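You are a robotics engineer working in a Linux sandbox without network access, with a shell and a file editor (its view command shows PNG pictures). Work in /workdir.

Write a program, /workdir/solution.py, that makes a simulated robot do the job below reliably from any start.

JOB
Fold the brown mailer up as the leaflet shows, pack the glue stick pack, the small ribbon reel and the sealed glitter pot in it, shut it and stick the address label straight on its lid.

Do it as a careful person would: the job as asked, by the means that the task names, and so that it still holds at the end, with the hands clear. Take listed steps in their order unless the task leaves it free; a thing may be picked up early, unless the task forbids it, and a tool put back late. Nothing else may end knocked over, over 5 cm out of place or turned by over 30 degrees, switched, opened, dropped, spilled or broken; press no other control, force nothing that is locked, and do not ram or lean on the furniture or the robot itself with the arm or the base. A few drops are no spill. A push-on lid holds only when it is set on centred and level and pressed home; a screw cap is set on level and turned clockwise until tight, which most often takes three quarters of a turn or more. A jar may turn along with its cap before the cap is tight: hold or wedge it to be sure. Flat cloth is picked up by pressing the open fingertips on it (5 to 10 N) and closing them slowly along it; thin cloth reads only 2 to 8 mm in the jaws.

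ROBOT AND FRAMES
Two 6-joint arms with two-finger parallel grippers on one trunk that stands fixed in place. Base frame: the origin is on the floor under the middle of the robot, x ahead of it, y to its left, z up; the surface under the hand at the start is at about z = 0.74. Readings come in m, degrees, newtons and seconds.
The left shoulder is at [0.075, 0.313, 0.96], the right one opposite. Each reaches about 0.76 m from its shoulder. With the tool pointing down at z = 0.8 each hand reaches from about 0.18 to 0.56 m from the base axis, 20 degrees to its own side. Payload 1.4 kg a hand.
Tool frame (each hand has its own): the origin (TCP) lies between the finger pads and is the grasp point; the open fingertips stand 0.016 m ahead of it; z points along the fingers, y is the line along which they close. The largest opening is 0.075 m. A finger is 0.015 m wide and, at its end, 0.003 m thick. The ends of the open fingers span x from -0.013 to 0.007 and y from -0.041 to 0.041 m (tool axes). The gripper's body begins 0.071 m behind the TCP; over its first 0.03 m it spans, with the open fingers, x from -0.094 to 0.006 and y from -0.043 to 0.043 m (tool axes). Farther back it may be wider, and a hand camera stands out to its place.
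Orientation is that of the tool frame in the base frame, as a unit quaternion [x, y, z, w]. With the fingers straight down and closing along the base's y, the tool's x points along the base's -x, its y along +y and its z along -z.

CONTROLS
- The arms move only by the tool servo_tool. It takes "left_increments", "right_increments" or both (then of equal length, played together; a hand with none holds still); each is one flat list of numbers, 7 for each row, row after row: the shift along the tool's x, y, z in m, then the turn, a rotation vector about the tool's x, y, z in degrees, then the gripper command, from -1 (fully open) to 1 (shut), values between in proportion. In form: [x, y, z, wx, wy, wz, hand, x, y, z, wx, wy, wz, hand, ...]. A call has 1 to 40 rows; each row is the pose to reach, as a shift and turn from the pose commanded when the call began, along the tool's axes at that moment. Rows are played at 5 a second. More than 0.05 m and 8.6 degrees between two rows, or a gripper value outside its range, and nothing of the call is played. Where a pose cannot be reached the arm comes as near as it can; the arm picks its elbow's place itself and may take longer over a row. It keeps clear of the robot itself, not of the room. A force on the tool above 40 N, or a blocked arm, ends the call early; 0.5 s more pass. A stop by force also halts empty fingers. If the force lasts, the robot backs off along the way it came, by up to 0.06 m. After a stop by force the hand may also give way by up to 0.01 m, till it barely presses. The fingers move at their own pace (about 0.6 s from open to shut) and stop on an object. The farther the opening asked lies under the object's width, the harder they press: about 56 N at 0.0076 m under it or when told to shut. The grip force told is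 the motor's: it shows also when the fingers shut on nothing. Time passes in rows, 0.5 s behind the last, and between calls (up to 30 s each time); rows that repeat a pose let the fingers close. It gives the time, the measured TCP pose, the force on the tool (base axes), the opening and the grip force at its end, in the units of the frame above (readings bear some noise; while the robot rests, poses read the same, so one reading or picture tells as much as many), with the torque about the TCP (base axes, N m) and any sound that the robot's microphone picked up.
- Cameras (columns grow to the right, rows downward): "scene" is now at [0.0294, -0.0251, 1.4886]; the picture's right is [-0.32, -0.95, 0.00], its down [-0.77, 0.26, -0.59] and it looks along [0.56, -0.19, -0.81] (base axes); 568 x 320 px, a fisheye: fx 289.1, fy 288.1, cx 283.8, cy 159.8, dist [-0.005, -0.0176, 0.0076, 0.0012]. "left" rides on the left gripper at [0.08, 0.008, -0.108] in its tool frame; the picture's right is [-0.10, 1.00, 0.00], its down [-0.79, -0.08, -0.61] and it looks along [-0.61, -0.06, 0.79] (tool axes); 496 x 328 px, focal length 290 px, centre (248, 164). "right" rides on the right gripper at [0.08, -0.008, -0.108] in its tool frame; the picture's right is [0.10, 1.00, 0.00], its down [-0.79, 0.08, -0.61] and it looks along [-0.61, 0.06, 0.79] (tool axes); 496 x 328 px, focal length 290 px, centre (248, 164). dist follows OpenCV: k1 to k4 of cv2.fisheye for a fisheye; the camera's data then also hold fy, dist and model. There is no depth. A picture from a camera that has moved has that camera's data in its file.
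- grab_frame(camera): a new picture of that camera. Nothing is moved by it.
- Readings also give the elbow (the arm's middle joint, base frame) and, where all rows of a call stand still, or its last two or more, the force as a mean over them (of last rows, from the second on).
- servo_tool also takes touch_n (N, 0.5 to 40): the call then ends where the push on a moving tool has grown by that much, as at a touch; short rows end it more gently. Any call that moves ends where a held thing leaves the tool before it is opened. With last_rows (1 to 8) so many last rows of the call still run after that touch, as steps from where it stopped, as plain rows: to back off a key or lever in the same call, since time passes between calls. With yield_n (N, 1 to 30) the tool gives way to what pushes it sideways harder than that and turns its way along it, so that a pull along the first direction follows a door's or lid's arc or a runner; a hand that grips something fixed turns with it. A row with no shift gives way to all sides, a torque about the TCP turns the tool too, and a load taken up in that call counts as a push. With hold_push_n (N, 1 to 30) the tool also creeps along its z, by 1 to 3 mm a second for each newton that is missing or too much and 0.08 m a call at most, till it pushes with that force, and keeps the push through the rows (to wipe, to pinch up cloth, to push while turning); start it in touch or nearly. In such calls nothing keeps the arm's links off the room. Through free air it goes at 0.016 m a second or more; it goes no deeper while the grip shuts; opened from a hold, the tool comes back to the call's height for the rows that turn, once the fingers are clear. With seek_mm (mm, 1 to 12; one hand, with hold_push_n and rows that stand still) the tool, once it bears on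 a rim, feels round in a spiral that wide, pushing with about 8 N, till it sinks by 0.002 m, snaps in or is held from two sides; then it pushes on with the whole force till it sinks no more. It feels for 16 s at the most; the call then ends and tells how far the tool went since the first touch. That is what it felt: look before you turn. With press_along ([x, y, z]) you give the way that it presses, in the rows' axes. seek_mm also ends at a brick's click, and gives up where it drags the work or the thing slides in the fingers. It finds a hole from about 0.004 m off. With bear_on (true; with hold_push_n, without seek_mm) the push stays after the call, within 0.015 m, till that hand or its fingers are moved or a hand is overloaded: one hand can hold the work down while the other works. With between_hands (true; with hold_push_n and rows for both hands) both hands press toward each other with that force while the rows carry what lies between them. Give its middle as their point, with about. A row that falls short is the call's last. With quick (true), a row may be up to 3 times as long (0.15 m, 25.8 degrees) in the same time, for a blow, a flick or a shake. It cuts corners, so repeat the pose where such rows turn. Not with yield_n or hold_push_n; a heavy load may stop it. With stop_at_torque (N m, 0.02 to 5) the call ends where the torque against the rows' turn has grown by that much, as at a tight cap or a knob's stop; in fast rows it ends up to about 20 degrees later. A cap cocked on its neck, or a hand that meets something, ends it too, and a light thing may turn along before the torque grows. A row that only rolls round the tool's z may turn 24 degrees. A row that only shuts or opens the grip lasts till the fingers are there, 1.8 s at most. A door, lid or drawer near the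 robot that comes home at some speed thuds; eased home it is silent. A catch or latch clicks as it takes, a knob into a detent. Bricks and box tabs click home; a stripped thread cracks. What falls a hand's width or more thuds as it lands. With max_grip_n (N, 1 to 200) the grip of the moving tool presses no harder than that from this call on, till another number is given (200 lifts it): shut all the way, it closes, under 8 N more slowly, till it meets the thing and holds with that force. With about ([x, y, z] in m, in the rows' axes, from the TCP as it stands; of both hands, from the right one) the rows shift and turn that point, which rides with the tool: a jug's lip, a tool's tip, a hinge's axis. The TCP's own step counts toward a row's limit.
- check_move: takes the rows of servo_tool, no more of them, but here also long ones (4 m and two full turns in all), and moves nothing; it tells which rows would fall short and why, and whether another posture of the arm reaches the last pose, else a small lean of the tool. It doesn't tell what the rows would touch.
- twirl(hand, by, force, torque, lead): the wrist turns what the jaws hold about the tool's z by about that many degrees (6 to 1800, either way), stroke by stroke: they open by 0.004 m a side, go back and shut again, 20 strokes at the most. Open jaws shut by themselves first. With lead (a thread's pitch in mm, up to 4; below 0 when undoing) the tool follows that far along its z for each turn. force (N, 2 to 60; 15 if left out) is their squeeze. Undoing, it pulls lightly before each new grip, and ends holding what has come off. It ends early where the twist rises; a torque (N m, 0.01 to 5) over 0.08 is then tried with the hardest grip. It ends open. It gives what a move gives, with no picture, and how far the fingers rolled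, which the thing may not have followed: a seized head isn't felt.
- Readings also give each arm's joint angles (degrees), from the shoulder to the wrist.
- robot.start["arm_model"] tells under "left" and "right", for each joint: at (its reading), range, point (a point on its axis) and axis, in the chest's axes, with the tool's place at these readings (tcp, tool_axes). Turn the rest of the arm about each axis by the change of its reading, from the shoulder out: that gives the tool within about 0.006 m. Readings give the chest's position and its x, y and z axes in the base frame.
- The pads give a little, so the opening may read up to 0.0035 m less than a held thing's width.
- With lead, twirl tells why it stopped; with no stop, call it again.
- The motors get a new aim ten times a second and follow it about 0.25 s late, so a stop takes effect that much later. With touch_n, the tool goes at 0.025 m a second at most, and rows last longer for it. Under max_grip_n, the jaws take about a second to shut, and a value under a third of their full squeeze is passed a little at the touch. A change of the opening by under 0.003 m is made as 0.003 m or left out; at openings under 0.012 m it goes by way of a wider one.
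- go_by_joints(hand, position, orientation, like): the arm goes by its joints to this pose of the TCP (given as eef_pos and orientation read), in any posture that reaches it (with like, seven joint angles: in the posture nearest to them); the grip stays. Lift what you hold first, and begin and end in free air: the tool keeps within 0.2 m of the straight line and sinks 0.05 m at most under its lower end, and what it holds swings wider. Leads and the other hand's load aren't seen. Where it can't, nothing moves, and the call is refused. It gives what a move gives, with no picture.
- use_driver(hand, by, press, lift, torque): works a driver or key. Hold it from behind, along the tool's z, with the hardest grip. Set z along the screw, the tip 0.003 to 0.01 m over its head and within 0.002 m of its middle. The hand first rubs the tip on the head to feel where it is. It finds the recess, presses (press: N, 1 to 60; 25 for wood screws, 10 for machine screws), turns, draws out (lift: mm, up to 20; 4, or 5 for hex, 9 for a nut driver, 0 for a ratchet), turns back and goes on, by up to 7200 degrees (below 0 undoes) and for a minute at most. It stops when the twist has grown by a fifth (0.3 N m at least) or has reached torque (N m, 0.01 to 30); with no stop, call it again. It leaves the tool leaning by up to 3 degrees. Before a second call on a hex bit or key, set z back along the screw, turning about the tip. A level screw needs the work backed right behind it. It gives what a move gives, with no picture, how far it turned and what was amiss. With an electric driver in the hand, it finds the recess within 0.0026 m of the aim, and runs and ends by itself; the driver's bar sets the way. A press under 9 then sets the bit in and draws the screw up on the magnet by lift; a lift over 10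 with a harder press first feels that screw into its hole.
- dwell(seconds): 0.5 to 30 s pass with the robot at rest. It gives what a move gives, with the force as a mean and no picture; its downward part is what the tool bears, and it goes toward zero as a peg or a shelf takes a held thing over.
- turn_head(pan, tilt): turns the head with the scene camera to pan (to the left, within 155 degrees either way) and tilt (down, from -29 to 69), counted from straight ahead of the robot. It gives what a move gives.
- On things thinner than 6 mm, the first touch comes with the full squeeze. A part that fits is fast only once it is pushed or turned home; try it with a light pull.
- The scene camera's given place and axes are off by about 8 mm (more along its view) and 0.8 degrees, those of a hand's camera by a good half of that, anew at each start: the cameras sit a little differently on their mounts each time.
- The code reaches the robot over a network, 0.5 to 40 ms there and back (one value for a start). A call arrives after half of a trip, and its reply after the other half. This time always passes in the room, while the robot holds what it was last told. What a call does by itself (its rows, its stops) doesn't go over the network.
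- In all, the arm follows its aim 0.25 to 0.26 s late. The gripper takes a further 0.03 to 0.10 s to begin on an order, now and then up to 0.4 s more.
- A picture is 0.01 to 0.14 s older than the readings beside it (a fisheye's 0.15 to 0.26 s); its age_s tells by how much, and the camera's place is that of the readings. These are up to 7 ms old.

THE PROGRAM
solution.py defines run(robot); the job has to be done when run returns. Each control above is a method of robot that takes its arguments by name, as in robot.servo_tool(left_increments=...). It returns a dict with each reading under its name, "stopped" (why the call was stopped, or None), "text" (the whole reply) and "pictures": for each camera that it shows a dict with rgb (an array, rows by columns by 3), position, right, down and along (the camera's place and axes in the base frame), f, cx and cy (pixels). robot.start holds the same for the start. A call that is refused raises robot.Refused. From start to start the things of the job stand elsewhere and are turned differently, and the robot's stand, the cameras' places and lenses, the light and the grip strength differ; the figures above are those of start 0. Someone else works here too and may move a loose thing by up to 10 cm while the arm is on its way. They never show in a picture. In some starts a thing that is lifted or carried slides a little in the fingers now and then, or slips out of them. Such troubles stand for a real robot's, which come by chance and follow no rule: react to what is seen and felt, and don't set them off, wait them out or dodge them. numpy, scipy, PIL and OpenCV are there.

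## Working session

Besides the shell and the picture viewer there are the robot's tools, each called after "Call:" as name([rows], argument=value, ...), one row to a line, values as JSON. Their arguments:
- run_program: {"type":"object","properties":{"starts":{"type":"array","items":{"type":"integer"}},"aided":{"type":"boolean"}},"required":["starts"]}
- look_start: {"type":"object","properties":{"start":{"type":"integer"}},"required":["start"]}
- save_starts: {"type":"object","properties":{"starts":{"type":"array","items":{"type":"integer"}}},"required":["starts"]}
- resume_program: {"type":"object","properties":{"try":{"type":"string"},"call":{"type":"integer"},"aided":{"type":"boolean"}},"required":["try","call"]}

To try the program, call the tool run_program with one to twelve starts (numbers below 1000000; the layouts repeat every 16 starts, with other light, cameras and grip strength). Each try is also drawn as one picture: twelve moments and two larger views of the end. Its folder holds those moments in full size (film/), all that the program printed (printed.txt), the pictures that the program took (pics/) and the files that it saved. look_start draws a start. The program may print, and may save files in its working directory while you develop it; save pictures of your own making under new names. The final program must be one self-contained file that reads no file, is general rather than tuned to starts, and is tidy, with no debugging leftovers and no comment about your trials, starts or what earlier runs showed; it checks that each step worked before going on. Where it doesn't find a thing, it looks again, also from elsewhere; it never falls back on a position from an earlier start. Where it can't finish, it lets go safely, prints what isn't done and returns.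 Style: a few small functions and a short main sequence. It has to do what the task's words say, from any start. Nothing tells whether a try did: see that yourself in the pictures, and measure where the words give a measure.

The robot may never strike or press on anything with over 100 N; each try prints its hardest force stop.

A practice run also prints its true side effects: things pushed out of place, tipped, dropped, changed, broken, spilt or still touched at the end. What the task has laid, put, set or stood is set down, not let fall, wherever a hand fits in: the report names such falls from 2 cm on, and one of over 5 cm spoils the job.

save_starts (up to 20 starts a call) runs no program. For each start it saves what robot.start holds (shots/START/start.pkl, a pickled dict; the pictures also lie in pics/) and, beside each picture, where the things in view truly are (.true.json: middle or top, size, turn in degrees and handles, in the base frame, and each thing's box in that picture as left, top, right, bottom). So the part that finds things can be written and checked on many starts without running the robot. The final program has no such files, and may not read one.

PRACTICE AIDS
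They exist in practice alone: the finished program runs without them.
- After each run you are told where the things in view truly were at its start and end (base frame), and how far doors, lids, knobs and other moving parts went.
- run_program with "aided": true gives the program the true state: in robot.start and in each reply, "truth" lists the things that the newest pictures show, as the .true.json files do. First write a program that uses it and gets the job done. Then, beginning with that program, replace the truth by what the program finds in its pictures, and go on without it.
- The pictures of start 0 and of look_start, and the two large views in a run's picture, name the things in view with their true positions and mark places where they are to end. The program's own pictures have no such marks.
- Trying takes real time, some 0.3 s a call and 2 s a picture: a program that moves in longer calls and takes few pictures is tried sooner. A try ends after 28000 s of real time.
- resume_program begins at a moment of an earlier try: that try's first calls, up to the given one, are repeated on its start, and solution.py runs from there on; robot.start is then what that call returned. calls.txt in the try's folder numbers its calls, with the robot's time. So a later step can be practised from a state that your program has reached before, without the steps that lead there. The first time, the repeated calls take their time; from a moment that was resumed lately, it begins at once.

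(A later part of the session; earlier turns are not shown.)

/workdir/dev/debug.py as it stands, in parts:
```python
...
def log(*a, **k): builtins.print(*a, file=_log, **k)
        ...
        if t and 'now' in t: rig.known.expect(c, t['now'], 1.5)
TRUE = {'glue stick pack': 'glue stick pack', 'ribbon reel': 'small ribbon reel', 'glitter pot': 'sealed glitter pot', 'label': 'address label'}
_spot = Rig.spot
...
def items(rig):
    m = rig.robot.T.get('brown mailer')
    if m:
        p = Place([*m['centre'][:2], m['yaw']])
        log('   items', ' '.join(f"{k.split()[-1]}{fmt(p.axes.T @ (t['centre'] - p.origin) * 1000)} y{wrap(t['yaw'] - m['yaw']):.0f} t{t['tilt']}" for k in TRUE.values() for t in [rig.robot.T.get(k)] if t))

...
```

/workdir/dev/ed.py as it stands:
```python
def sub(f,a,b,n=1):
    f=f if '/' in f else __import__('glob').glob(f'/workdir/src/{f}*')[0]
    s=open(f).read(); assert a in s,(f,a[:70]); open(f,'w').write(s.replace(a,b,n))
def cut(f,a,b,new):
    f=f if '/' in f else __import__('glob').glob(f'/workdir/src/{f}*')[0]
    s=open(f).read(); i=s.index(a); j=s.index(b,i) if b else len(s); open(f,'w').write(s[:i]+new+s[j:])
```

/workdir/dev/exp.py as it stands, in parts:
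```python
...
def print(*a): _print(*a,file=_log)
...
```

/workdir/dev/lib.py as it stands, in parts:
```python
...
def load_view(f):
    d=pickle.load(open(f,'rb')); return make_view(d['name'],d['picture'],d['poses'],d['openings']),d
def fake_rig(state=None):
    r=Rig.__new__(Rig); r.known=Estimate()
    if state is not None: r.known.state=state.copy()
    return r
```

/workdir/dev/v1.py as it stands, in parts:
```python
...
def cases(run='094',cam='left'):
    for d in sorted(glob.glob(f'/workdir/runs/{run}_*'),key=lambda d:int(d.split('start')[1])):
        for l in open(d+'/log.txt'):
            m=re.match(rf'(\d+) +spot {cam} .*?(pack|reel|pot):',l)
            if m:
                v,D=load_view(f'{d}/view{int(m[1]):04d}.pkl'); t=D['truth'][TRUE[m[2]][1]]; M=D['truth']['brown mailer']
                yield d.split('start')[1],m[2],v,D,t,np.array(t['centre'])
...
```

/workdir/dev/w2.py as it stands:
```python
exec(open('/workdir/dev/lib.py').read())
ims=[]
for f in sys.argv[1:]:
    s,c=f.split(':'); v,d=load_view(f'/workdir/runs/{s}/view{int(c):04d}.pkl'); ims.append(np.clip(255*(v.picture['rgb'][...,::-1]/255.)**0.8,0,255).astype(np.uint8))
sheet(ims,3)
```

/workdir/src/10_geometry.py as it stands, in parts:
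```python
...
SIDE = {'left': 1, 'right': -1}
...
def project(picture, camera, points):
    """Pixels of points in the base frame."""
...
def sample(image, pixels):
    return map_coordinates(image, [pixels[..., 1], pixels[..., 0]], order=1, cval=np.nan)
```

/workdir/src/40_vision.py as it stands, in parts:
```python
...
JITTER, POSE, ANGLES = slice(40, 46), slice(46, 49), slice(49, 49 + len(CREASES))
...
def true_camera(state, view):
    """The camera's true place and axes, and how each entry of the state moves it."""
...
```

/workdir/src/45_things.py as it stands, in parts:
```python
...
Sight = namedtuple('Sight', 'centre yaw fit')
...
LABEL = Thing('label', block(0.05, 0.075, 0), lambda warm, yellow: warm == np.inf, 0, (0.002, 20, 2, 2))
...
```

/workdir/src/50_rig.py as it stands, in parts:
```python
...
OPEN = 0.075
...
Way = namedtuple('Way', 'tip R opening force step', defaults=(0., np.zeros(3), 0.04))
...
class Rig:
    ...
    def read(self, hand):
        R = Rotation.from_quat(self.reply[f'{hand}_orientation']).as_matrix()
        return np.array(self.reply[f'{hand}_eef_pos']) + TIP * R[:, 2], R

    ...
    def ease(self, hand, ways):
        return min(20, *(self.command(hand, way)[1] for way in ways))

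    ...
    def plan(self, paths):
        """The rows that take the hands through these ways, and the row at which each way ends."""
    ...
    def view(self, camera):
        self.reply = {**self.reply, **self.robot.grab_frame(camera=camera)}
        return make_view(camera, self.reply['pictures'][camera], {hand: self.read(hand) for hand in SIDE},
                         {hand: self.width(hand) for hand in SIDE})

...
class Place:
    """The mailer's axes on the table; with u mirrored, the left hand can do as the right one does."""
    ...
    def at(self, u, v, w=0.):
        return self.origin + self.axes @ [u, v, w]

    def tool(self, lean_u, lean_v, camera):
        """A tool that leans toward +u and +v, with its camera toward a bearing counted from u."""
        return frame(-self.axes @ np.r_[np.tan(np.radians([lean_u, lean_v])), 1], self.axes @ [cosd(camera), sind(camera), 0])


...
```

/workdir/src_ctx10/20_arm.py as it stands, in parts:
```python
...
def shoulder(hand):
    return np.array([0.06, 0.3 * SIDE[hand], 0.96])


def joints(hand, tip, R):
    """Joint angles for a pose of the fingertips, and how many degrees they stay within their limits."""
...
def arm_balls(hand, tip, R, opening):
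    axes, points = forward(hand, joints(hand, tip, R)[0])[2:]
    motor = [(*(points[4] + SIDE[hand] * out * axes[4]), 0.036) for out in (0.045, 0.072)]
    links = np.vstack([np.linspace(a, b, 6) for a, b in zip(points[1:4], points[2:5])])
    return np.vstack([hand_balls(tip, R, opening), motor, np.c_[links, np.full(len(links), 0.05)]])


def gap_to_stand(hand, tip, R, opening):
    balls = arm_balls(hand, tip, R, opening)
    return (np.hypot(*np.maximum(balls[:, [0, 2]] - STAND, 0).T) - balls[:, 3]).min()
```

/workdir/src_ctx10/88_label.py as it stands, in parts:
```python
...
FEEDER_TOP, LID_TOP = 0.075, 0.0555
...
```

View /workdir/v/a.png

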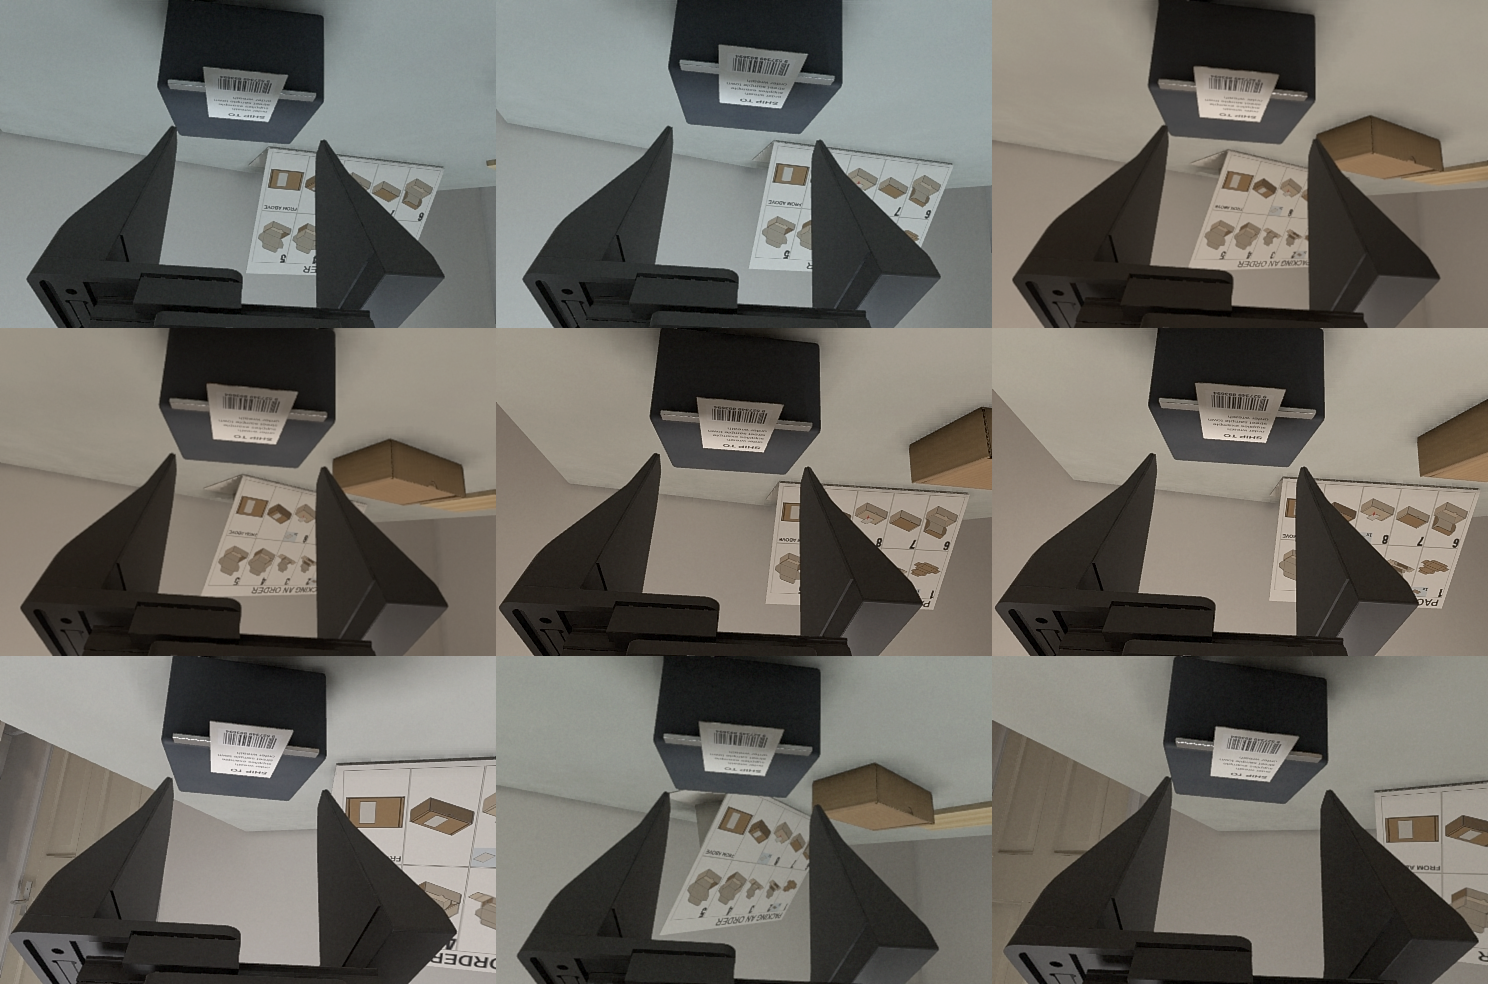

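```bash
cd /workdir; cat > dev/w3.py <<'E'
exec(open('/workdir/dev/lib.py').read())
np.set_printoptions(precision=0)
v,d=load_view('/workdir/runs/096_start6/view0403.pkl'); rig=fake_rig(d['state'])
rig.lag={h:np.zeros(6) for h in SIDE}; rig.aim={h:joints(h,*d['poses'][h])[0] for h in SIDE}
label=Place([.314,-.300,-94.4])
ways = [Way(label.at(0, -0.05, FEEDER_TOP + 0.05), label.tool(lean, -40, 270), OPEN) for lean in (0, 15, -15, 30)]
print([rig.ease('right',[w]) for w in ways])
way=max(ways, key=lambda way: rig.ease('right', [way]))
rows,ends=rig.plan({'right':[way]})
for k,(tip,R,o) in enumerate(rows['right']):
    b=arm_balls('right',tip,R,OPEN)[:-18]
    g=np.hypot(*(b[:,:2]-shoulder('right')[:2]).T)-b[:,3]; i=g.argmin()
    print(k,tip*1000,joints('right',tip,R)[0],'stand %.0f'%(1000*gap_to_stand('right',tip,R,OPEN)),'axis %.0f'%(1000*g[i]),i,b[i]*1000)
E
python3 dev/w3.py; grep -h "robot's body" runs/*/log.txt | cut -c1-60 | sort | uniq -c | sort -rn | head -5; python3 - <<'E'
import pickle
d=pickle.load(open('/workdir/shots/0/start.pkl','rb')); 
for j in d['arm_model']['right']['joints'] if 'joints' in d['arm_model']['right'] else d['arm_model']['right'].items(): print(j)
E
```

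```text
[np.float64(14.202480995041867), np.float64(13.576197754626804), np.float64(17.70018435504221), np.float64(16.232900292456804)]
0 [ 233. -510.  948.] [-57.   8.  99.  74.  90.  42.] stand 60 axis 201 26 [ 249. -426. 1091.   26.]
1 [ 236. -495.  942.] [-53.   5. 104.  70.  92.  39.] stand 60 axis 183 26 [ 241. -403. 1081.   26.]
2 [ 239. -481.  937.] [-49.   1. 109.  67.  94.  36.] stand 60 axis 165 26 [ 232. -382. 1070.   26.]
3 [ 241. -466.  931.] [-44.  -2. 114.  64.  95.  33.] stand 60 axis 148 26 [ 223. -363. 1060.   26.]
4 [ 244. -452.  925.] [-40.  -6. 118.  60.  97.  31.] stand 60 axis 133 26 [ 212. -345. 1049.   26.]
5 [ 247. -437.  919.] [-35.  -9. 122.  57.  99.  28.] stand 60 axis 118 26 [ 201. -330. 1037.   26.]
6 [ 249. -423.  913.] [-30. -13. 127.  54. 100.  26.] stand 60 axis 105 26 [ 190. -316. 1026.   26.]
7 [ 252. -409.  907.] [-24. -16. 131.  51. 102.  24.] stand 60 axis 92 26 [ 178. -304. 1014.   26.]
8 [ 255. -394.  902.] [-19. -19. 135.  48. 104.  23.] stand 60 axis 82 26 [ 168. -294. 1002.   26.]
9 [ 257. -380.  896.] [-13. -22. 138.  45. 106.  21.] stand 60 axis 72 26 [ 157. -286.  990.   26.]
10 [ 260. -365.  890.] [ -7. -24. 142.  42. 108.  20.] stand 60 axis 64 26 [ 148. -280.  978.   26.]
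11 [ 262. -351.  884.] [ -1. -27. 145.  39. 110.  19.] stand 60 axis 57 26 [ 139. -275.  966.   26.]
12 [ 265. -337.  878.] [  5. -28. 148.  36. 112.  18.] stand 60 axis 52 26 [ 132. -271.  954.   26.]
13 [ 268. -322.  873.] [ 11. -30. 152.  32. 114.  17.] stand 60 axis 47 26 [ 126. -268.  941.   26.]
14 [ 270. -308.  867.] [ 17. -31. 155.  28. 116.  15.] stand 53 axis 44 26 [ 122. -267.  929.   26.]
15 [ 273. -293.  861.] [ 23. -31. 158.  24. 118.  14.] stand 41 axis 42 26 [ 119. -266.  917.   26.]
     10    >> right hand out of reach, approached as far as the arm 
      4    >> left hand out of reach, approached as far as the arm c
      1 {'stopped': None, 'text': "right hand would fall short: row 
      1 <run_path>.Trouble: a move ended early: stopped in row 26 (l
      1    TROUBLE a move ended early: stopped in row 32 (left hand)
('at', [43.09, 15.4, 0.0, 81.96, 81.93, 90.22, 42.98])
('range', [[-148.0, 173.0], [-88.0, 118.0], [0.0, 0.0], [2.0, 175.0], [-88.0, 88.0], [2.0, 178.0], [-118.0, 118.0]])
('point', [[0.06, -0.3, -0.0409], [0.0746, -0.2863, 0.0], [0.0746, -0.2863, 0.0], [0.1258, -0.2384, 0.2545], [0.3088, -0.0672, 0.2826], [0.3384, -0.0396, 0.2091], [0.3099, -0.0664, 0.1733]])
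('axis', [[0.0, 0.0, 1.0], [-0.6832, 0.7302, 0.0], [0.0, 0.0, 0.0], [-0.6832, 0.7302, 0.0], [-0.6832, 0.7302, 0.0], [-0.7302, -0.6832, -0.0123], [0.0117, 0.0056, -0.9999]])
('slides', [False, False, False, False, False, False, False])
('tcp', [0.2675, -0.0657, 0.0418])
('tool_axes', [[-0.9999, -0.002, -0.0117], [-0.0021, 1.0, 0.0055], [0.0117, 0.0056, -0.9999]])
```

```bash
cd /workdir; grep -H "spot left label" runs/096_start*/log.txt | cut -c1-140; python3 dev/w2.py 096_start9:400 096_start11:508 096_start12:462 $(grep -H "spot left label" runs/096_start[147]/log.txt | sed 's/runs.\(.*\).log.txt:\([0-9]*\) .*/\1:\2/' | head -3)
```

```text
runs/096_start1/log.txt:427   spot left label: None | (565 -491 815) y-65 t0
runs/096_start11/log.txt:508   spot left label: (472 -1 832) y-90.5 f0.62 | (474 -15 828) y-90 t44
runs/096_start11/log.txt:510   spot left label: (464 -9 829) y-90.4 f0.61 | (466 -24 823) y-89 t45
runs/096_start12/log.txt:462   spot left label: (427 -105 835) y-85.7 f0.66 | (417 -111 831) y-84 t43
runs/096_start12/log.txt:464   spot left label: (423 -108 833) y-80.7 f0.66 | (412 -114 829) y-82 t45
runs/096_start4/log.txt:509   spot left label: None | (417 -47 842) y-85 t43
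runs/096_start7/log.txt:431   spot left label: None | (459 -135 839) y-116 t29
runs/096_start9/log.txt:400   spot left label: (427 -10 836) y-84.4 f0.62 | (419 -6 838) y-84 t44
```

View /workdir/v/a.png

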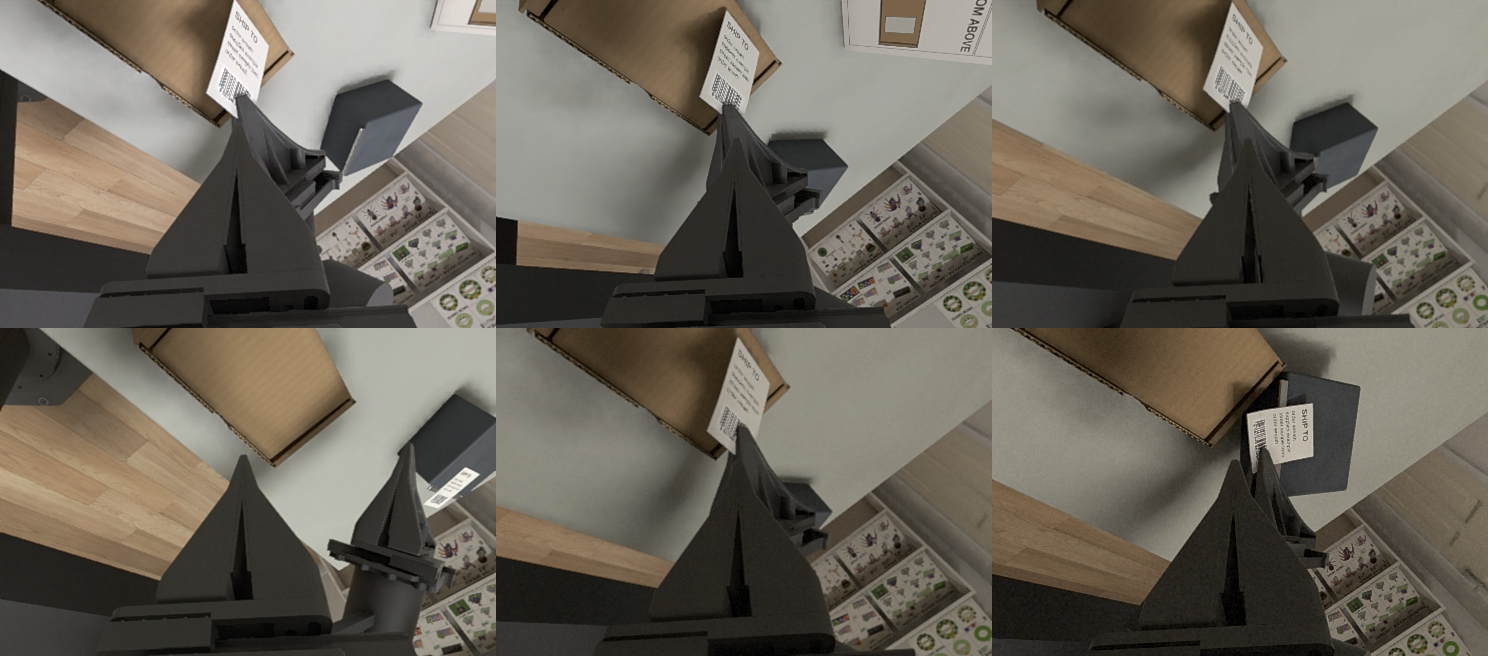

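```bash
cd /workdir; awk '/^-- 17 /{p=1} p' runs/096_start1/log.txt | grep "spot\|peel\|grip\|>>\|line_up\|TROU" | cut -c1-130 | tail -22 | head -16; awk '/^-- 17 /{p=1} p' runs/096_start7/log.txt | grep "spot\|peel\|grip\|>>\|line_up\|TROU" | cut -c1-130 | tail -16 | head -12; grep -n "def true_camera" -A14 src/40_vision.py
```

```text
402   spot right label: None | (565 -491 815) y-65 t0
   TROUBLE the label is no longer there
403 grip r(236 211 118) F(-1 -4 -1) w74.9/0N | (434 -151 741) -86 t0 
410   spot scene label: (565 -496 815) y-64.6 f0.91 | (565 -491 815) y-65 t0
412   spot right label: (571 -496 820) y-64.9 f0.76 | (565 -491 815) y-65 t0
414   spot right label: (576 -494 816) y-64.3 f0.71 | (565 -491 815) y-65 t0
416   spot right label: (569 -496 816) y-65.8 f0.52 | (565 -491 815) y-65 t0
418   spot right label: (579 -495 818) y-65.0 f0.72 | (565 -491 815) y-65 t0
420   spot right label: (717 -349 815) y-60.4 f0.56 | (565 -491 815) y-65 t0
421 peel_label: r(258 263 135) e(35 12 61) F(2 -10 10) w30 | (434 -151 741) -86 t0 
422 grip r(236 260 106) F(1 -5 6) w0.0/46N | (434 -151 741) -86 t0 
423 peel_label: r(191 247 89) e(-31 -4 -35) F(1 3 2) w0 | (434 -151 741) -86 t0 
424 line_up_label: l(-20 -17 180) e(0 -2 -0) F(3 1 1) w0 | (434 -151 741) -86 t0 
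426 line_up_label: r(61 4 108) e(37 13 -2) F(12 9 -6) w0 | (434 -151 741) -86 t0 
427   spot left label: None | (565 -491 815) y-65 t0
   TROUBLE the label is not in the hand
408   spot right label: (417 -415 818) y-74.2 f0.79 | (410 -413 815) y-74 t0
410   spot right label: (422 -413 817) y-75.1 f0.81 | (410 -413 815) y-74 t0
412   spot right label: None | (410 -413 815) y-74 t0
   TROUBLE the label is no longer there
413 grip r(350 -128 127) F(0 0 -1) w74.9/0N | (433 -58 741) -78 t0 
420   spot scene label: (409 -412 816) y-73.5 f0.94 | (410 -413 815) y-74 t0
422   spot right label: (419 -413 817) y-74.4 f0.82 | (410 -413 815) y-74 t0
424   spot right label: (423 -413 817) y-75.7 f0.78 | (410 -413 815) y-74 t0
425 peel_label: r(353 -101 76) e(-0 1 2) F(2 -0 -2) w30 | (433 -58 741) -78 t0 
426 grip r(353 -104 77) F(0 -4 1) w7.3/51N | (433 -58 741) -78 t0 
427 peel_label: r(348 -103 95) e(-5 -1 -29) F(-2 6 -12) w6/52N | (433 -58 741) -78 t0 
428 line_up_label: l(-19 -17 184) e(1 -2 4) F(-4 -1 -1) w0 | (433 -58 741) -78 t0 
23:def true_camera(state, view):
24-    """The camera's true place and axes, and how each entry of the state moves it."""
25-    place, axes = camera_of(view.picture)
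26-    twists = np.zeros((len(state), 6))
27-    if view.name in SIDE:
28-        tip, R = view.poses[view.name]
29-        true_tip, true_R, twists[ARM[view.name]] = as_it_is(view.name, state[ARM[view.name]], tip, R)
30-        place, axes = true_tip + true_R @ R.T @ (place - tip), true_R @ R.T @ axes
31-    twists[MOUNT[view.name]] = twists[JITTER] = np.vstack([shifts(axes.T), turns(axes.T, place)])
32-    error = state[MOUNT[view.name]] + state[JITTER]
33-    return (place + axes @ error[:3], axes @ spin(error[3:])), twists
34-
35-
36-def behind_arms(state, view, eye, points):
37-    """Which points an arm hides from the eye."""
```

```bash
cd /workdir; cp -r src src_ctx11; python3 - <<'E'
exec(open('/workdir/dev/ed.py').read())
s=open('/workdir/src/45_things.py').read()
s+='''

def sight_label(state, view, near, yaw, tilt=0):
    """The pose, close to this one, in which the label's rim is brightest against its surroundings; None if there is none."""
    camera, random = true_camera(state, view)[0], np.random.default_rng(0)
    image = cv2.GaussianBlur(np.log(np.float32(view.picture['rgb'][..., 2]) + 8), (0, 0), 0.7)
    outward = np.repeat([X, Y, -X, -Y], 10, 0)
    rim = (outward + np.tile(np.linspace(-0.9, 0.9, 10), 4)[:, None] * np.cross(Z, outward)) * LABEL.corners.max(0)
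    spread = np.array([0.03, 0.03, 0.008, 12, 6, 3])
    start, changes = np.r_[near, yaw, tilt, 0], random.uniform(-1, 1, (12000, 6)) * [1, 1, 0.5, 1, 0.5, 0]
    for width in 0.003, 0.003, 0.002, 0.002, 0.0015, 0.001, 0.001:
        poses = start + changes * spread
        R = Rotation.from_euler('XZ', poses[:, [4, 3]] * [-1, -1], degrees=True) if False else Rotation.from_euler('ZXY', poses[:, 3:], degrees=True)
        inner, outer = (sample(image, project(view.picture, camera, poses[:, None, :3] + (rim + side * outward) @ R.inv().as_matrix()))
                        for side in (-width, width))
        fits = np.nan_to_num(np.tanh((inner - outer) / 0.3)).mean(1) - 0.03 * (changes[:, 2:] ** 2).sum(1)
        best = np.argsort(-fits)[:30]
        changes = changes[best].repeat(50, 0) + random.normal(0, width, (1500, 6)) * [25, 25, 70, 50, 70, 70]
    return Sight(poses[best, :3].mean(0), poses[best, 3].mean(), fits[best[0]]) if fits[best[0]] > 0.0 else None
'''
s=s.replace("Rotation.from_euler('XZ', poses[:, [4, 3]] * [-1, -1], degrees=True) if False else ","")
open('/workdir/src/45_things.py','w').write(s)
E
cat > dev/w4.py <<'E'
exec(open('/workdir/dev/lib.py').read())
import re
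ims=[]
def draw(state,v,s,tilt):
    im=np.clip(255*(v.picture['rgb'][...,::-1]/255.)**0.8,0,255).astype(np.uint8).copy()
    return im
for f in sorted(glob.glob('/workdir/runs/09[2-6]*/log.txt')):
    n=0
    for l in open(f):
        m=re.match(r'(\d+)   spot (left|right) label',l)
        if not m: continue
        v,d=load_view(f.replace('log.txt',f'view{int(m[1]):04d}.pkl')); t=d['truth']['address label']; c=np.array(t['centre'])
        if 'address label' not in d['seen'] and m[2]=='right': continue
        n+=1
        if n>3 and m[2]=='right': continue
        off=np.r_[d['state'][POSE][:2]-d['truth']['brown mailer']['centre'][:2],0]
        tilt=0 if m[2]=='right' else -40
        t0=time.process_time(); out=[]
        for k,(dx,dy,dyaw) in enumerate(((.012,-.008,4),(-.01,.012,-5))):
            s=sight_label(d['state'],v,c+off+[dx,dy,0],t['yaw']+dyaw,tilt)
            out.append(s and f"{np.round(Place([0,0,t['yaw']]).axes.T@(s.centre-c-off)*1000)} y{s.yaw-t['yaw']:.1f} f{s.fit:.2f}")
        print(f.split('/')[-2],m[1],m[2],*out,'cpu%.1f'%((time.process_time()-t0)/2))
E
python3 dev/w4.py
```

```text
092_start9 370 right [2. 1. 0.] y0.3 f0.97 [2. 0. 1.] y-0.5 f0.97 cpu0.2
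092_start9 372 right [4. 2. 0.] y-0.2 f0.97 [4. 2. 0.] y-0.8 f0.97 cpu0.1
092_start9 374 right [3. 1. 1.] y-0.2 f0.97 [3. 1. 1.] y-1.1 f0.97 cpu0.1
096_start1 394 right [ 3. -4.  3.] y0.6 f0.94 [ 3. -4.  3.] y0.3 f0.94 cpu0.1
096_start1 396 right [ 3. -4.  3.] y0.6 f0.92 [ 3. -5.  4.] y0.2 f0.92 cpu0.1
096_start1 398 right [ 6. -6.  4.] y0.4 f0.93 [ 6. -6.  4.] y-0.0 f0.93 cpu0.1
096_start1 427 left [58.  7.  0.] y-0.8 f0.39 [-15. -34.  -5.] y-7.1 f0.30 cpu0.1
096_start11 497 right [ 7. -4.  4.] y0.6 f0.94 [ 7. -4.  3.] y0.3 f0.94 cpu0.1
096_start11 499 right [ 6. -3.  3.] y0.8 f0.93 [ 6. -4.  3.] y0.6 f0.93 cpu0.1
096_start11 501 right [ 6. -4.  4.] y1.0 f0.95 [ 6. -4.  4.] y0.6 f0.94 cpu0.1
096_start11 508 left [-1.  1.  1.] y1.7 f0.78 [-2.  1.  1.] y1.4 f0.77 cpu0.1
096_start11 510 left [-1.  1.  1.] y2.3 f0.77 [-1.  1.  1.] y1.6 f0.77 cpu0.1
096_start12 453 right [3. 1. 0.] y1.5 f0.98 [3. 0. 1.] y0.9 f0.97 cpu0.1
096_start12 455 right [4. 2. 1.] y1.3 f0.97 [4. 1. 1.] y0.7 f0.97 cpu0.1
096_start12 462 left [1. 1. 0.] y0.9 f0.82 [ 1.  1. -0.] y0.4 f0.82 cpu0.1
096_start12 464 left [ 2.  1. -0.] y2.5 f0.83 [1. 1. 0.] y1.7 f0.82 cpu0.1
096_start4 468 right [ 3. -6.  3.] y0.3 f0.96 [ 3. -6.  3.] y-0.1 f0.96 cpu0.1
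096_start4 470 right [ 2. -6.  3.] y-0.0 f0.95 [ 2. -6.  3.] y-0.5 f0.95 cpu0.1
096_start4 472 right [-1. -5.  4.] y-0.6 f0.73 [-0. -6.  3.] y-1.2 f0.73 cpu0.1
096_start4 509 left [-1.  1.  2.] y-0.0 f0.78 [-1.  1.  2.] y-0.5 f0.78 cpu0.1
096_start7 394 right [ 5. -1.  3.] y-0.1 f0.96 [ 4. -1.  3.] y-0.3 f0.96 cpu0.1
096_start7 396 right [ 5. -1.  3.] y-0.1 f0.95 [ 5. -1.  3.] y-0.5 f0.95 cpu0.1
096_start7 398 right [ 5. -2.  4.] y0.0 f0.94 [ 5. -1.  3.] y-0.4 f0.94 cpu0.1
096_start7 431 left [-14.  -7.   3.] y6.3 f0.50 [-11.  -5.   1.] y4.8 f0.48 cpu0.1
096_start9 391 right [4. 2. 2.] y-0.1 f0.97 [4. 1. 2.] y-0.8 f0.97 cpu0.1
096_start9 393 right [6. 3. 2.] y-0.2 f0.97 [6. 2. 2.] y-0.9 f0.96 cpu0.1
096_start9 400 left [-1. -0.  2.] y0.4 f0.80 [-1. -0.  1.] y0.2 f0.80 cpu0.1
```

```bash
cd /workdir; grep -H "   items" runs/096_start*/log.txt | cut -c10-170 | awk -F: '{a[$1]=$0} END{for(k in a) print a[k]}'; awk '/^-- 14 /{p=1} /^-- 15 /{p=0} p' runs/096_start11/log.txt | grep "pick\|grip\|lay_in\|items" | cut -c1-130; for s in 4 11 12; do echo "### $s";  awk '/^-- 16 /{p=1} /^-- 17 /{p=0} p' runs/096_start$s/log.txt | grep -v "look " | cut -c1-160 | sed 's/ | (4[0-9][0-9] -\?[0-9]* 741) / | /' | head -24; done
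```

```text
start12/log.txt:   items pack(3 24 17) y-7 t90 reel(-30 -9 15) y107 t0 pot(29 -16 16) y-149 t0 label(21 0 54) y1 t3
start9/log.txt:   items pack(9 32 12) y176 t0 reel(-24 -7 15) y126 t0 pot(36 -13 16) y-144 t0 label(18 -1 54) y-2 t3
start1/log.txt:   items pack(-8 29 12) y3 t0 reel(-25 -14 15) y103 t0 pot(39 -4 16) y-15 t0 label(346 110 75) y23 t0
start11/log.txt:   items pack(2 24 17) y170 t90 reel(-28 -9 28) y-79 t32 pot(38 -17 16) y91 t0 label(25 2 55) y2 t1
start0/log.txt:   items pack(-1 33 12) y178 t0 reel(-24 -11 15) y-146 t0 pot(-276 75 25) y-95 t0 label(360 47 75) y31 t0
start7/log.txt:   items pack(-6 28 12) y-179 t0 reel(-26 -18 15) y50 t0 pot(33 -19 16) y-171 t0 label(348 -93 75) y6 t0
start6/log.txt:   items pack(5 32 12) y175 t0 reel(-22 -7 15) y81 t0 pot(38 -12 16) y-33 t0 label(307 -117 75) y-6 t0
start4/log.txt:   items pack(-2 34 12) y-2 t0 reel(-26 -6 15) y-29 t0 pot(32 -16 16) y-45 t0 label(348 -128 75) y27 t0
405 pick: l(-367 -150 13) e(1 -1 9) F(1 -7 20) w74 | (450 3 741) -89 t0 
406 pick: l(-367 -150 14) e(1 -0 0) F(-0 -1 3) w75 | (450 3 741) -89 t0 
407 grip l(-367 -149 15) F(0 0 -0) w56.4/18N | (450 3 741) -89 t0 
408 pick: l(-367 -150 88) e(1 -0 -1) F(-0 0 -1) w56/19N | (450 3 741) -89 t0 
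409 lay_in: l(-12 -3 83) e(-0 -1 1) F(-2 -2 -1) w56/19N | (450 3 741) -89 t0 
410 lay_in: l(-13 -5 31) e(11 9 17) F(2 -0 7) w53/20N | (450 3 741) -89 t0 
411 lay_in: l(-22 -18 29) e(2 4 15) F(-1 -0 9) w53/19N | (450 3 741) -89 t0 
412 lay_in: l(-20 4 28) e(4 5 24) F(-0 -3 12) w53/19N | (467 3 741) -93 t0 lid=-42
413 grip l(-24 -2 6) F(0 1 4) w60.8/0N | (467 3 741) -93 t0 
414 lay_in: l(-13 -80 88) e(-1 -0 -2) F(2 3 -0) w61 | (467 3 741) -93 t0 
   items pack(2 16 17) y178 t90 reel(-15 -11 30) y-53 t42 pot(-278 6 25) y97 t0 label(334 -66 75) y36 t0
### 4
-- 16 shutting the lid
407 hold_wall: l(-110 -25 99) e(-0 -2 -1) F(-1 -0 1) w0 | -86 t0 
409 hold_wall: l(-83 -14 71) e(1 2 1) F(-2 -3 1) w0 | -86 t0 
410 hold_wall: l(-85 -18 53) e(-2 -1 -5) F(-1 -0 18) w0 | -86 t0 
411 tuck_flap: r(-37 126 175) e(1 2 4) F(-1 0 0) w30 | -86 t0 flap=56 lid=-45
412 trace: r(-38 60 177) e(-1 -0 -1) F(-1 6 1) w21 | -86 t0 back=90 flap=60 lid=-22
413 trace: r(-38 31 170) e(-1 4 5) F(1 1 2) w37 | -86 t0 flap=83 lid=-18
414 trace: r(-39 18 151) e(-2 15 12) F(3 1 5) w43 | -86 t0 flap=117 lid=-14
415 trace: r(-33 -1 119) e(3 5 -1) F(0 -1 1) w39 | -86 t0 flap=72 lid=-26
416 trace: r(-31 -8 106) e(8 -7 -14) F(-1 2 0) w32 | -86 t0 flap=67
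417 trace: r(-34 -19 99) e(10 -13 -20) F(-2 3 -1) w32 | -86 t0 
418 trace: r(-36 -19 93) e(11 -10 -19) F(-2 2 -2) w32 | -86 t0 
419 trace: r(-39 -23 84) e(9 -8 -17) F(0 -0 0) w32 | -86 t0 
420 tuck_flap: r(-32 -32 68) e(6 -5 -8) F(-0 -0 4) w32 | -86 t0 
421 tuck_flap: r(-31 -35 67) e(7 -3 -11) F(1 1 2) w32 | -86 t0 front=88
422 tuck_flap: r(-20 -57 54) e(18 -21 -28) F(1 -3 0) w35 | -86 t0 
423 tuck_flap: r(-20 -67 54) e(18 -22 -27) F(1 -2 1) w50 | -86 t0 
424 let_go: l(-82 -17 89) e(2 -1 1) F(-0 2 -2) w0 | -86 t0 front=89
426 press_lid: r(-14 -77 35) e(24 -29 -33) F(1 0 -1) w50 | -86 t0 
427 press_lid: r(-0 -90 9) e(37 -41 -48) F(3 -2 3) w50 | -85 t0 lid=-28
428 wait 10 | -85 t0 
429 let_go: r(-38 -53 115) e(-1 -4 -2) F(-0 1 -1) w50 | -85 t0 
433 SURVEY lid 91>-24/-28 cpu0.8
   TROUBLE the lid did not stay bent
### 11
-- 16 shutting the lid
436 hold_wall: l(-107 -24 99) e(3 -1 -1) F(-1 0 1) w0 | -89 t0 
438 hold_wall: l(-83 -16 69) e(1 0 -1) F(-0 1 0) w0 | -89 t0 
439 hold_wall: l(-86 -18 50) e(-2 -2 -8) F(0 -1 15) w0 | -89 t0 
440 tuck_flap: r(-40 127 162) e(-2 -2 -3) F(2 -5 -1) w30 | (472 0 742) -89 t0 flap=58 lid=-46
441 trace: r(-38 61 179) e(-1 0 1) F(2 -3 -0) w20 | -89 t0 back=90 lid=-25
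442 trace: r(-37 35 169) e(-0 7 5) F(-2 4 3) w37 | -89 t0 flap=87 lid=-22
443 trace: r(-39 18 153) e(-2 17 13) F(-1 4 4) w43 | -89 t0 flap=114 lid=-18
444 trace: r(-39 17 136) e(-2 23 16) F(-2 5 6) w39 | -89 t0 flap=138
445 trace: r(-29 -16 94) e(7 -2 -14) F(-1 2 -0) w32 | -89 t0 flap=69 lid=-31
446 trace: r(-33 -21 96) e(9 -9 -19) F(-2 5 -1) w32 | -89 t0 
447 trace: r(-34 -20 91) e(11 -6 -19) F(-0 1 -0) w32 | -89 t0 
448 trace: r(-37 -21 87) e(11 -3 -14) F(-1 1 1) w32 | -89 t0 
449 tuck_flap: r(-30 -29 65) e(8 -3 -12) F(0 0 2) w32 | -89 t0 
450 tuck_flap: r(-29 -33 63) e(9 -2 -15) F(-0 2 0) w32 | -89 t0 front=88
451 tuck_flap: r(-26 -37 64) e(12 -2 -19) F(-0 2 -0) w35 | -89 t0 
452 tuck_flap: r(-18 -62 51) e(20 -18 -31) F(2 -4 -0) w50 | -91 t0 
453 let_go: l(-83 -17 90) e(1 -1 2) F(0 -4 -0) w0 | (468 -1 742) -91 t0 
455 press_lid: r(-12 -69 34) e(25 -22 -35) F(-0 1 3) w50 | -91 t0 
456 press_lid: r(-1 -84 7) e(37 -36 -51) F(1 -1 5) w50 | -90 t0 lid=-32 Rinner=98
457 wait 10 | -90 t0 front=89
458 let_go: r(-36 -48 117) e(1 0 -1) F(1 -2 -1) w50 | -90 t0 
462 SURVEY lid 91>-28/-32 cpu0.8
   TROUBLE the lid did not stay bent
### 12
-- 16 shutting the lid
392 hold_wall: l(-110 -24 98) e(-0 -1 -2) F(-0 -0 1) w0 | -86 t0 
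394 hold_wall: l(-84 -17 71) e(-0 -1 1) F(-1 -2 1) w0 | -86 t0 
395 hold_wall: l(-85 -21 49) e(-1 -5 -9) F(1 -0 16) w0 | -86 t0 
396 tuck_flap: r(-39 119 178) e(-1 1 2) F(1 -2 1) w30 | (420 -92 742) -86 t0 lid=-39
397 trace: r(-38 57 178) e(-0 1 -0) F(-1 2 2) w22 | (420 -92 742) -86 t0 flap=57 lid=-20
398 trace: r(-38 27 169) e(-0 5 5) F(3 -3 1) w38 | (420 -92 742) -86 t0 back=90 flap=84 lid=-15
399 trace: r(-39 13 147) e(-1 15 10) F(-0 2 5) w44 | -86 t0 flap=121 lid=-10
400 trace: r(-34 -9 116) e(3 1 -4) F(-0 1 1) w39 | -86 t0 flap=66 lid=-21
401 trace: r(-34 -7 110) e(5 -5 -11) F(0 0 0) w32 | -86 t0 flap=65
402 trace: r(-35 -22 99) e(7 -12 -17) F(-0 3 -0) w32 | -86 t0 
403 trace: r(-36 -21 92) e(7 -9 -15) F(-0 2 1) w32 | -86 t0 
404 trace: r(-37 -26 82) e(8 -8 -13) F(-0 1 2) w32 | -86 t0 
405 tuck_flap: r(-33 -34 67) e(5 -4 -7) F(1 0 4) w32 | -86 t0 
406 tuck_flap: r(-32 -37 68) e(6 -3 -8) F(-0 2 -1) w32 | -86 t0 front=88
407 tuck_flap: r(-25 -62 57) e(13 -24 -23) F(2 -3 1) w35 | -86 t0 
408 tuck_flap: r(-24 -68 57) e(14 -22 -22) F(0 -1 -1) w50 | -86 t0 front=89
409 let_go: l(-84 -18 87) e(0 -2 -1) F(0 -0 -0) w0 | (420 -92 742) -86 t0 
411 press_lid: r(-20 -76 39) e(18 -26 -27) F(1 2 -1) w50 | (419 -91 742) -86 t0 Rtop=92
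412 press_lid: r(-9 -89 16) e(28 -38 -39) F(0 0 1) w50 | -84 t0 lid=-23
413 wait 10 | -84 t0 
414 let_go: r(-39 -52 114) e(-2 -2 -1) F(2 -0 -1) w50 | -84 t0 
418 SURVEY lid 91>-23/-23 cpu0.8
   TROUBLE the lid did not stay bent
```

```bash
cd /workdir; for s in 11 12; do awk '/^-- 13 /{p=1} /^-- 15 /{p=0} p' runs/096_start$s/log.txt | grep "spot\|pick\|grip\|lay_in\|items\|>>" | cut -c1-130| sed 's/ | (4[0-9][0-9] -\?[0-9]* 741) / | /' | head -$((s==11?19:12)); done;  for s in 1 7; do awk '/^-- 13 /{p=1} /^-- 16 /{p=0} p' runs/096_start$s/log.txt | grep "lay_in\|items\|>>" | cut -c1-130| sed 's/ | (4[0-9][0-9] -\?[0-9]* 741) / | /' ; done
```

```text
383   spot scene glue stick pack: (485 403 760) y-91.1 f0.88 | (493 396 754) y174 t90
385   spot left glue stick pack: (487 409 758) y-95.6 f0.95 | (493 396 754) y174 t90
387   spot left glue stick pack: (488 411 756) y-95.8 f0.94 | (493 396 754) y174 t90
388 pick: l(-398 56 14) e(0 2 10) F(-0 1 5) w58 | (437 4 742) -90 t0 
389 pick: l(-398 54 16) e(1 -0 1) F(-1 -0 -1) w58 | (437 4 742) -90 t0 
390 grip l(-398 54 17) F(0 0 -1) w17.4/18N | (437 4 742) -90 t0 
391 pick: l(-397 53 88) e(2 -1 -2) F(0 -1 -1) w17/18N | (437 4 742) -90 t0 
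392 lay_in: l(-4 -2 84) e(-4 -0 2) F(-3 -3 0) w17/18N | (437 4 742) -90 t0 
393 lay_in: l(1 17 20) e(1 1 6) F(1 -0 4) w17/18N | -90 t0 
394 lay_in: l(2 31 20) e(2 2 16) F(-2 -3 8) w17/18N | -88 t0 
395 grip l(4 34 10) F(-0 -0 2) w25.4/0N | -89 t0 
396 lay_in: l(4 -79 89) e(4 1 -1) F(1 2 -1) w25 | -89 t0 
   items pack(2 15 17) y179 t90 reel(-368 -153 21) y-9 t22 pot(-276 43 25) y93 t0 label(329 -72 75) y32 t0
402   spot scene ribbon reel: (289 378 758) y-180.0 f0.72 | (291 368 761) y-98 t22
404   spot left ribbon reel: (288 385 759) y-7.8 f0.92 | (291 368 761) y-98 t22
   CHEAT spot
405 pick: l(-367 -150 13) e(1 -1 9) F(1 -7 20) w74 | -89 t0 
406 pick: l(-367 -150 14) e(1 -0 0) F(-0 -1 3) w75 | -89 t0 
407 grip l(-367 -149 15) F(0 0 -0) w56.4/18N | -89 t0 
342   spot scene glue stick pack: (456 145 760) y-95.4 f0.85 | (450 142 754) y-9 t90
344   spot left glue stick pack: (455 149 757) y-97.5 f0.92 | (450 142 754) y-9 t90
345 pick: l(-230 29 12) e(2 1 8) F(-0 -2 5) w58 | (395 -83 742) -96 t0 
346 pick: l(-231 28 14) e(1 -0 1) F(0 1 -0) w58 | (395 -83 742) -96 t0 
347 grip l(-230 30 16) F(-0 0 0) w17.5/17N | (395 -83 742) -96 t0 
348 pick: l(-232 28 87) e(0 0 -1) F(2 2 -0) w18/17N | (395 -83 742) -96 t0 
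349 lay_in: l(1 -1 83) e(1 1 1) F(-4 -3 -0) w18/17N | (395 -83 742) -96 t0 
350 lay_in: l(-0 17 20) e(-0 1 6) F(-2 -2 4) w18/17N | (395 -84 741) -96 t0 
351 lay_in: l(1 28 19) e(1 -1 15) F(-1 -3 7) w18/17N | -94 t0 
352 grip l(1 29 10) F(-1 -2 3) w25.4/0N | -92 t0 
353 lay_in: l(1 -82 89) e(1 -2 -1) F(3 1 -1) w25 | -92 t0 
   items pack(-0 10 17) y-5 t90 reel(-344 -76 20) y91 t19 pot(-317 140 25) y-149 t0 label(302 28 75) y-26 t0
317 lay_in: l(-1 -5 79) e(-1 -3 -3) F(-5 -4 -0) w27/18N | (426 -145 742) -94 t0 
318 lay_in: l(-3 17 15) e(-3 1 1) F(1 -1 1) w27/18N | (426 -145 742) -94 t0 
319 lay_in: l(-1 31 12) e(-1 2 8) F(-3 -3 3) w27/18N | -94 t0 
321 lay_in: l(-0 -78 90) e(-0 2 -0) F(3 1 -1) w36 | -94 t0 
   items pack(-8 28 12) y0 t0 reel(-268 -37 20) y86 t19 pot(-432 88 25) y-14 t0 label(334 158 75) y29 t0
336 lay_in: l(-10 -1 83) e(2 1 1) F(-4 -3 -1) w57/17N | -94 t0 
337 lay_in: l(-24 -14 20) e(-0 -0 6) F(5 3 3) w57/16N | -94 t0 
338 lay_in: l(-22 -2 19) e(2 -1 15) F(2 1 6) w57/17N | -88 t0 
340 lay_in: l(-13 -82 88) e(-1 -2 -2) F(5 4 0) w65 | -88 t0 
   items pack(-8 28 12) y1 t0 reel(-25 -14 15) y103 t0 pot(-423 121 25) y-20 t0 label(346 110 75) y23 t0
355 lay_in: l(21 -4 84) e(3 -2 2) F(1 0 -1) w39/16N | -88 t0 
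356 lay_in: l(39 -14 17) e(2 2 3) F(4 1 2) w39/16N | -88 t0 
357 lay_in: l(40 1 16) e(3 4 12) F(2 2 4) w39/16N | -88 t0 
359 lay_in: l(19 -78 93) e(0 2 3) F(2 0 0) w47 | -88 t0 
   items pack(-8 29 12) y3 t0 reel(-25 -14 15) y103 t0 pot(39 -4 16) y-15 t0 label(346 110 75) y23 t0
321 lay_in: l(0 -3 83) e(0 -1 1) F(-2 -4 -1) w28/17N | (422 -50 742) -90 t0 
322 lay_in: l(-2 16 14) e(-2 0 0) F(-0 -0 0) w28/18N | (422 -50 742) -90 t0 
323 lay_in: l(-1 30 10) e(-1 1 6) F(0 0 6) w28/18N | -90 t0 
325 lay_in: l(-0 -80 89) e(-0 -0 -1) F(3 2 -0) w36 | -90 t0 
   items pack(-6 28 12) y-179 t0 reel(-265 -47 20) y42 t19 pot(-424 -70 25) y-150 t0 label(362 -15 75) y16 t0
338 lay_in: l(-12 0 83) e(-0 2 1) F(-3 -3 1) w57/19N | -90 t0 
339 lay_in: l(-23 -14 18) e(1 -0 4) F(-2 -1 2) w57/19N | -90 t0 
340 lay_in: l(-23 -3 17) e(1 -2 13) F(0 -1 8) w57/19N | -85 t0 
342 lay_in: l(-13 -81 89) e(-1 -1 -1) F(3 2 1) w65 | -85 t0 Lwing=87
   items pack(-7 28 12) y-179 t0 reel(-24 -18 15) y49 t0 pot(-429 -41 25) y-155 t0 label(359 -54 75) y11 t0
355 lay_in: l(18 -0 83) e(-0 2 1) F(-2 -2 -1) w39/20N | -85 t0 
356 lay_in: l(38 -16 16) e(1 -0 2) F(-0 0 1) w39/20N | -85 t0 Rwing=89
357 lay_in: l(36 -3 7) e(-1 -0 3) F(2 1 5) w39/19N | -80 t0 Rwing=86
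359 lay_in: l(20 -81 86) e(1 -1 -4) F(5 1 -0) w47 | -80 t0 
   items pack(-6 28 12) y-179 t0 reel(-26 -18 15) y50 t0 pot(33 -19 16) y-171 t0 label(348 -93 75) y6 t0
```

```bash
cd /workdir; grep -B4 -A3 ">> left hand out of reach" runs/096_start4/log.txt | cut -c1-190 | head -12; grep -B3 -A4 ">> stopped.*force" runs/096_start11/log.txt | cut -c1-170 | head -18; grep -h "leant\|heard" runs/096_start*/log.txt | sed 's/[0-9]\+/N/g' | sort | uniq -c
```

```text
43 turn_flat_blank: r(213 -3 1) e(-0 -0 4) F(-1 -1 7) w0 | (307 -56 742) -84 t0 
44 turn_flat_blank: r(200 -1 2) e(-3 1 1) F(1 1 2) w0 | (297 6 742) -94 t0 
45 let_go: r(204 1 59) e(1 3 -1) F(0 -0 -2) w0 | (297 6 742) -94 t0 
47   look scene ok n238 0.92  (297 6 -95)  | (297 6 742) -94 t0 
   >> left hand out of reach, approached as far as the arm can: row 12 (row 12: the arm would meet the robot's body; short by 0.022 m and 0.0 degrees)
   !! a move ended early: out of reach {'left': [34, 8]}
48 come_down: l(-172 -60 34) e(-0 -1 22) F(-1 -1 1) w0 | (297 6 742) -94 t0 
   TROUBLE a move ended early: out of reach
--
53   look scene ok n238 0.93  (297 6 -95)  | (297 6 742) -94 t0 
53   look left ok n168 0.96 dtip(0 -0 2) (298 6 -95)  | (297 6 742) -94 t0 
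53   look right ok n173 0.96 dtip(0 0 2) (298 6 -95)  | (297 6 742) -94 t0 
116 nudge: r(48 80 131) e(2 3 1) F(0 -1 -0) w0 | (424 6 741) -91 t0 back=75
117 nudge: r(83 6 174) e(0 1 -1) F(-1 2 0) w0 | (424 6 741) -91 t0 
118 let_go: l(-14 9 97) e(2 1 0) F(-0 -0 -1) w0 | (424 6 741) -91 t0 
   >> stopped in row 32 (right hand): the force on the tool passed its limit at 40 N (the readings are from after the stop); the commanded pose is now the measured one
   !! a move ended early: stopped in row 32 (right hand): the force on the tool passed its limit at 40 N (the readings are from after the stop); the commanded pose is now
119 bend_front_wall: r(97 24 57) e(24 1 36) F(0 3 -0) w0 l(54 -83 37) e(-2 1 0) F(0 1 0) w50 | (424 6 741) -91 t0 
   TROUBLE a move ended early: stopped in row 32 (right hand): the force on the tool passed its limit at 40 N (the readings are from after the stop); the commanded pose i
120 grip l(55 -83 37) F(0 -1 -1) w70.4/0N | (424 6 741) -91 t0 
--
126   look left ok n240 0.85 dtip(-0 -1 0) (421 13 -90) front=21~1 back=73~1 lid=3~1 LbackE=-25~1 RbackE=-25~1 | (424 6 741) -91 t0 
126   look right ok n242 0.79 dtip(1 -0 0) (421 13 -90) front=21~1 back=73~1 lid=3~1 LbackE=-25~1 RbackE=-25~1 | (424 6 741) -91 t0 
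126 SURVEY back 76>73/75 front 21>21/22 cpu1.1
   >> stopped in row 26 (right hand): the force on the tool passed its limit at 41 N (the readings are from after the stop); the commanded pose is now the measured one
   !! a move ended early: stopped in row 26 (right hand): the force on the tool passed its limit at 41 N (the readings are from after the stop); the commanded pose is now
127 bend_front_wall: r(89 26 38) e(15 3 17) F(-3 5 -4) w0 l(55 -87 40) e(-1 -3 4) F(1 1 -1) w50 | (424 6 741) -91 t0 
   TROUBLE a move ended early: stopped in row 26 (right hand): the force on the tool passed its limit at 41 N (the readings are from after the stop); the commanded pose i
128 grip l(54 -87 40) F(1 -0 0) w70.1/0N | (424 6 741) -91 t0 
     24    >> heard: click
      2    >> the left forearm leant on something, up to N N
      3    >> the right forearm leant on something, up to N N
```

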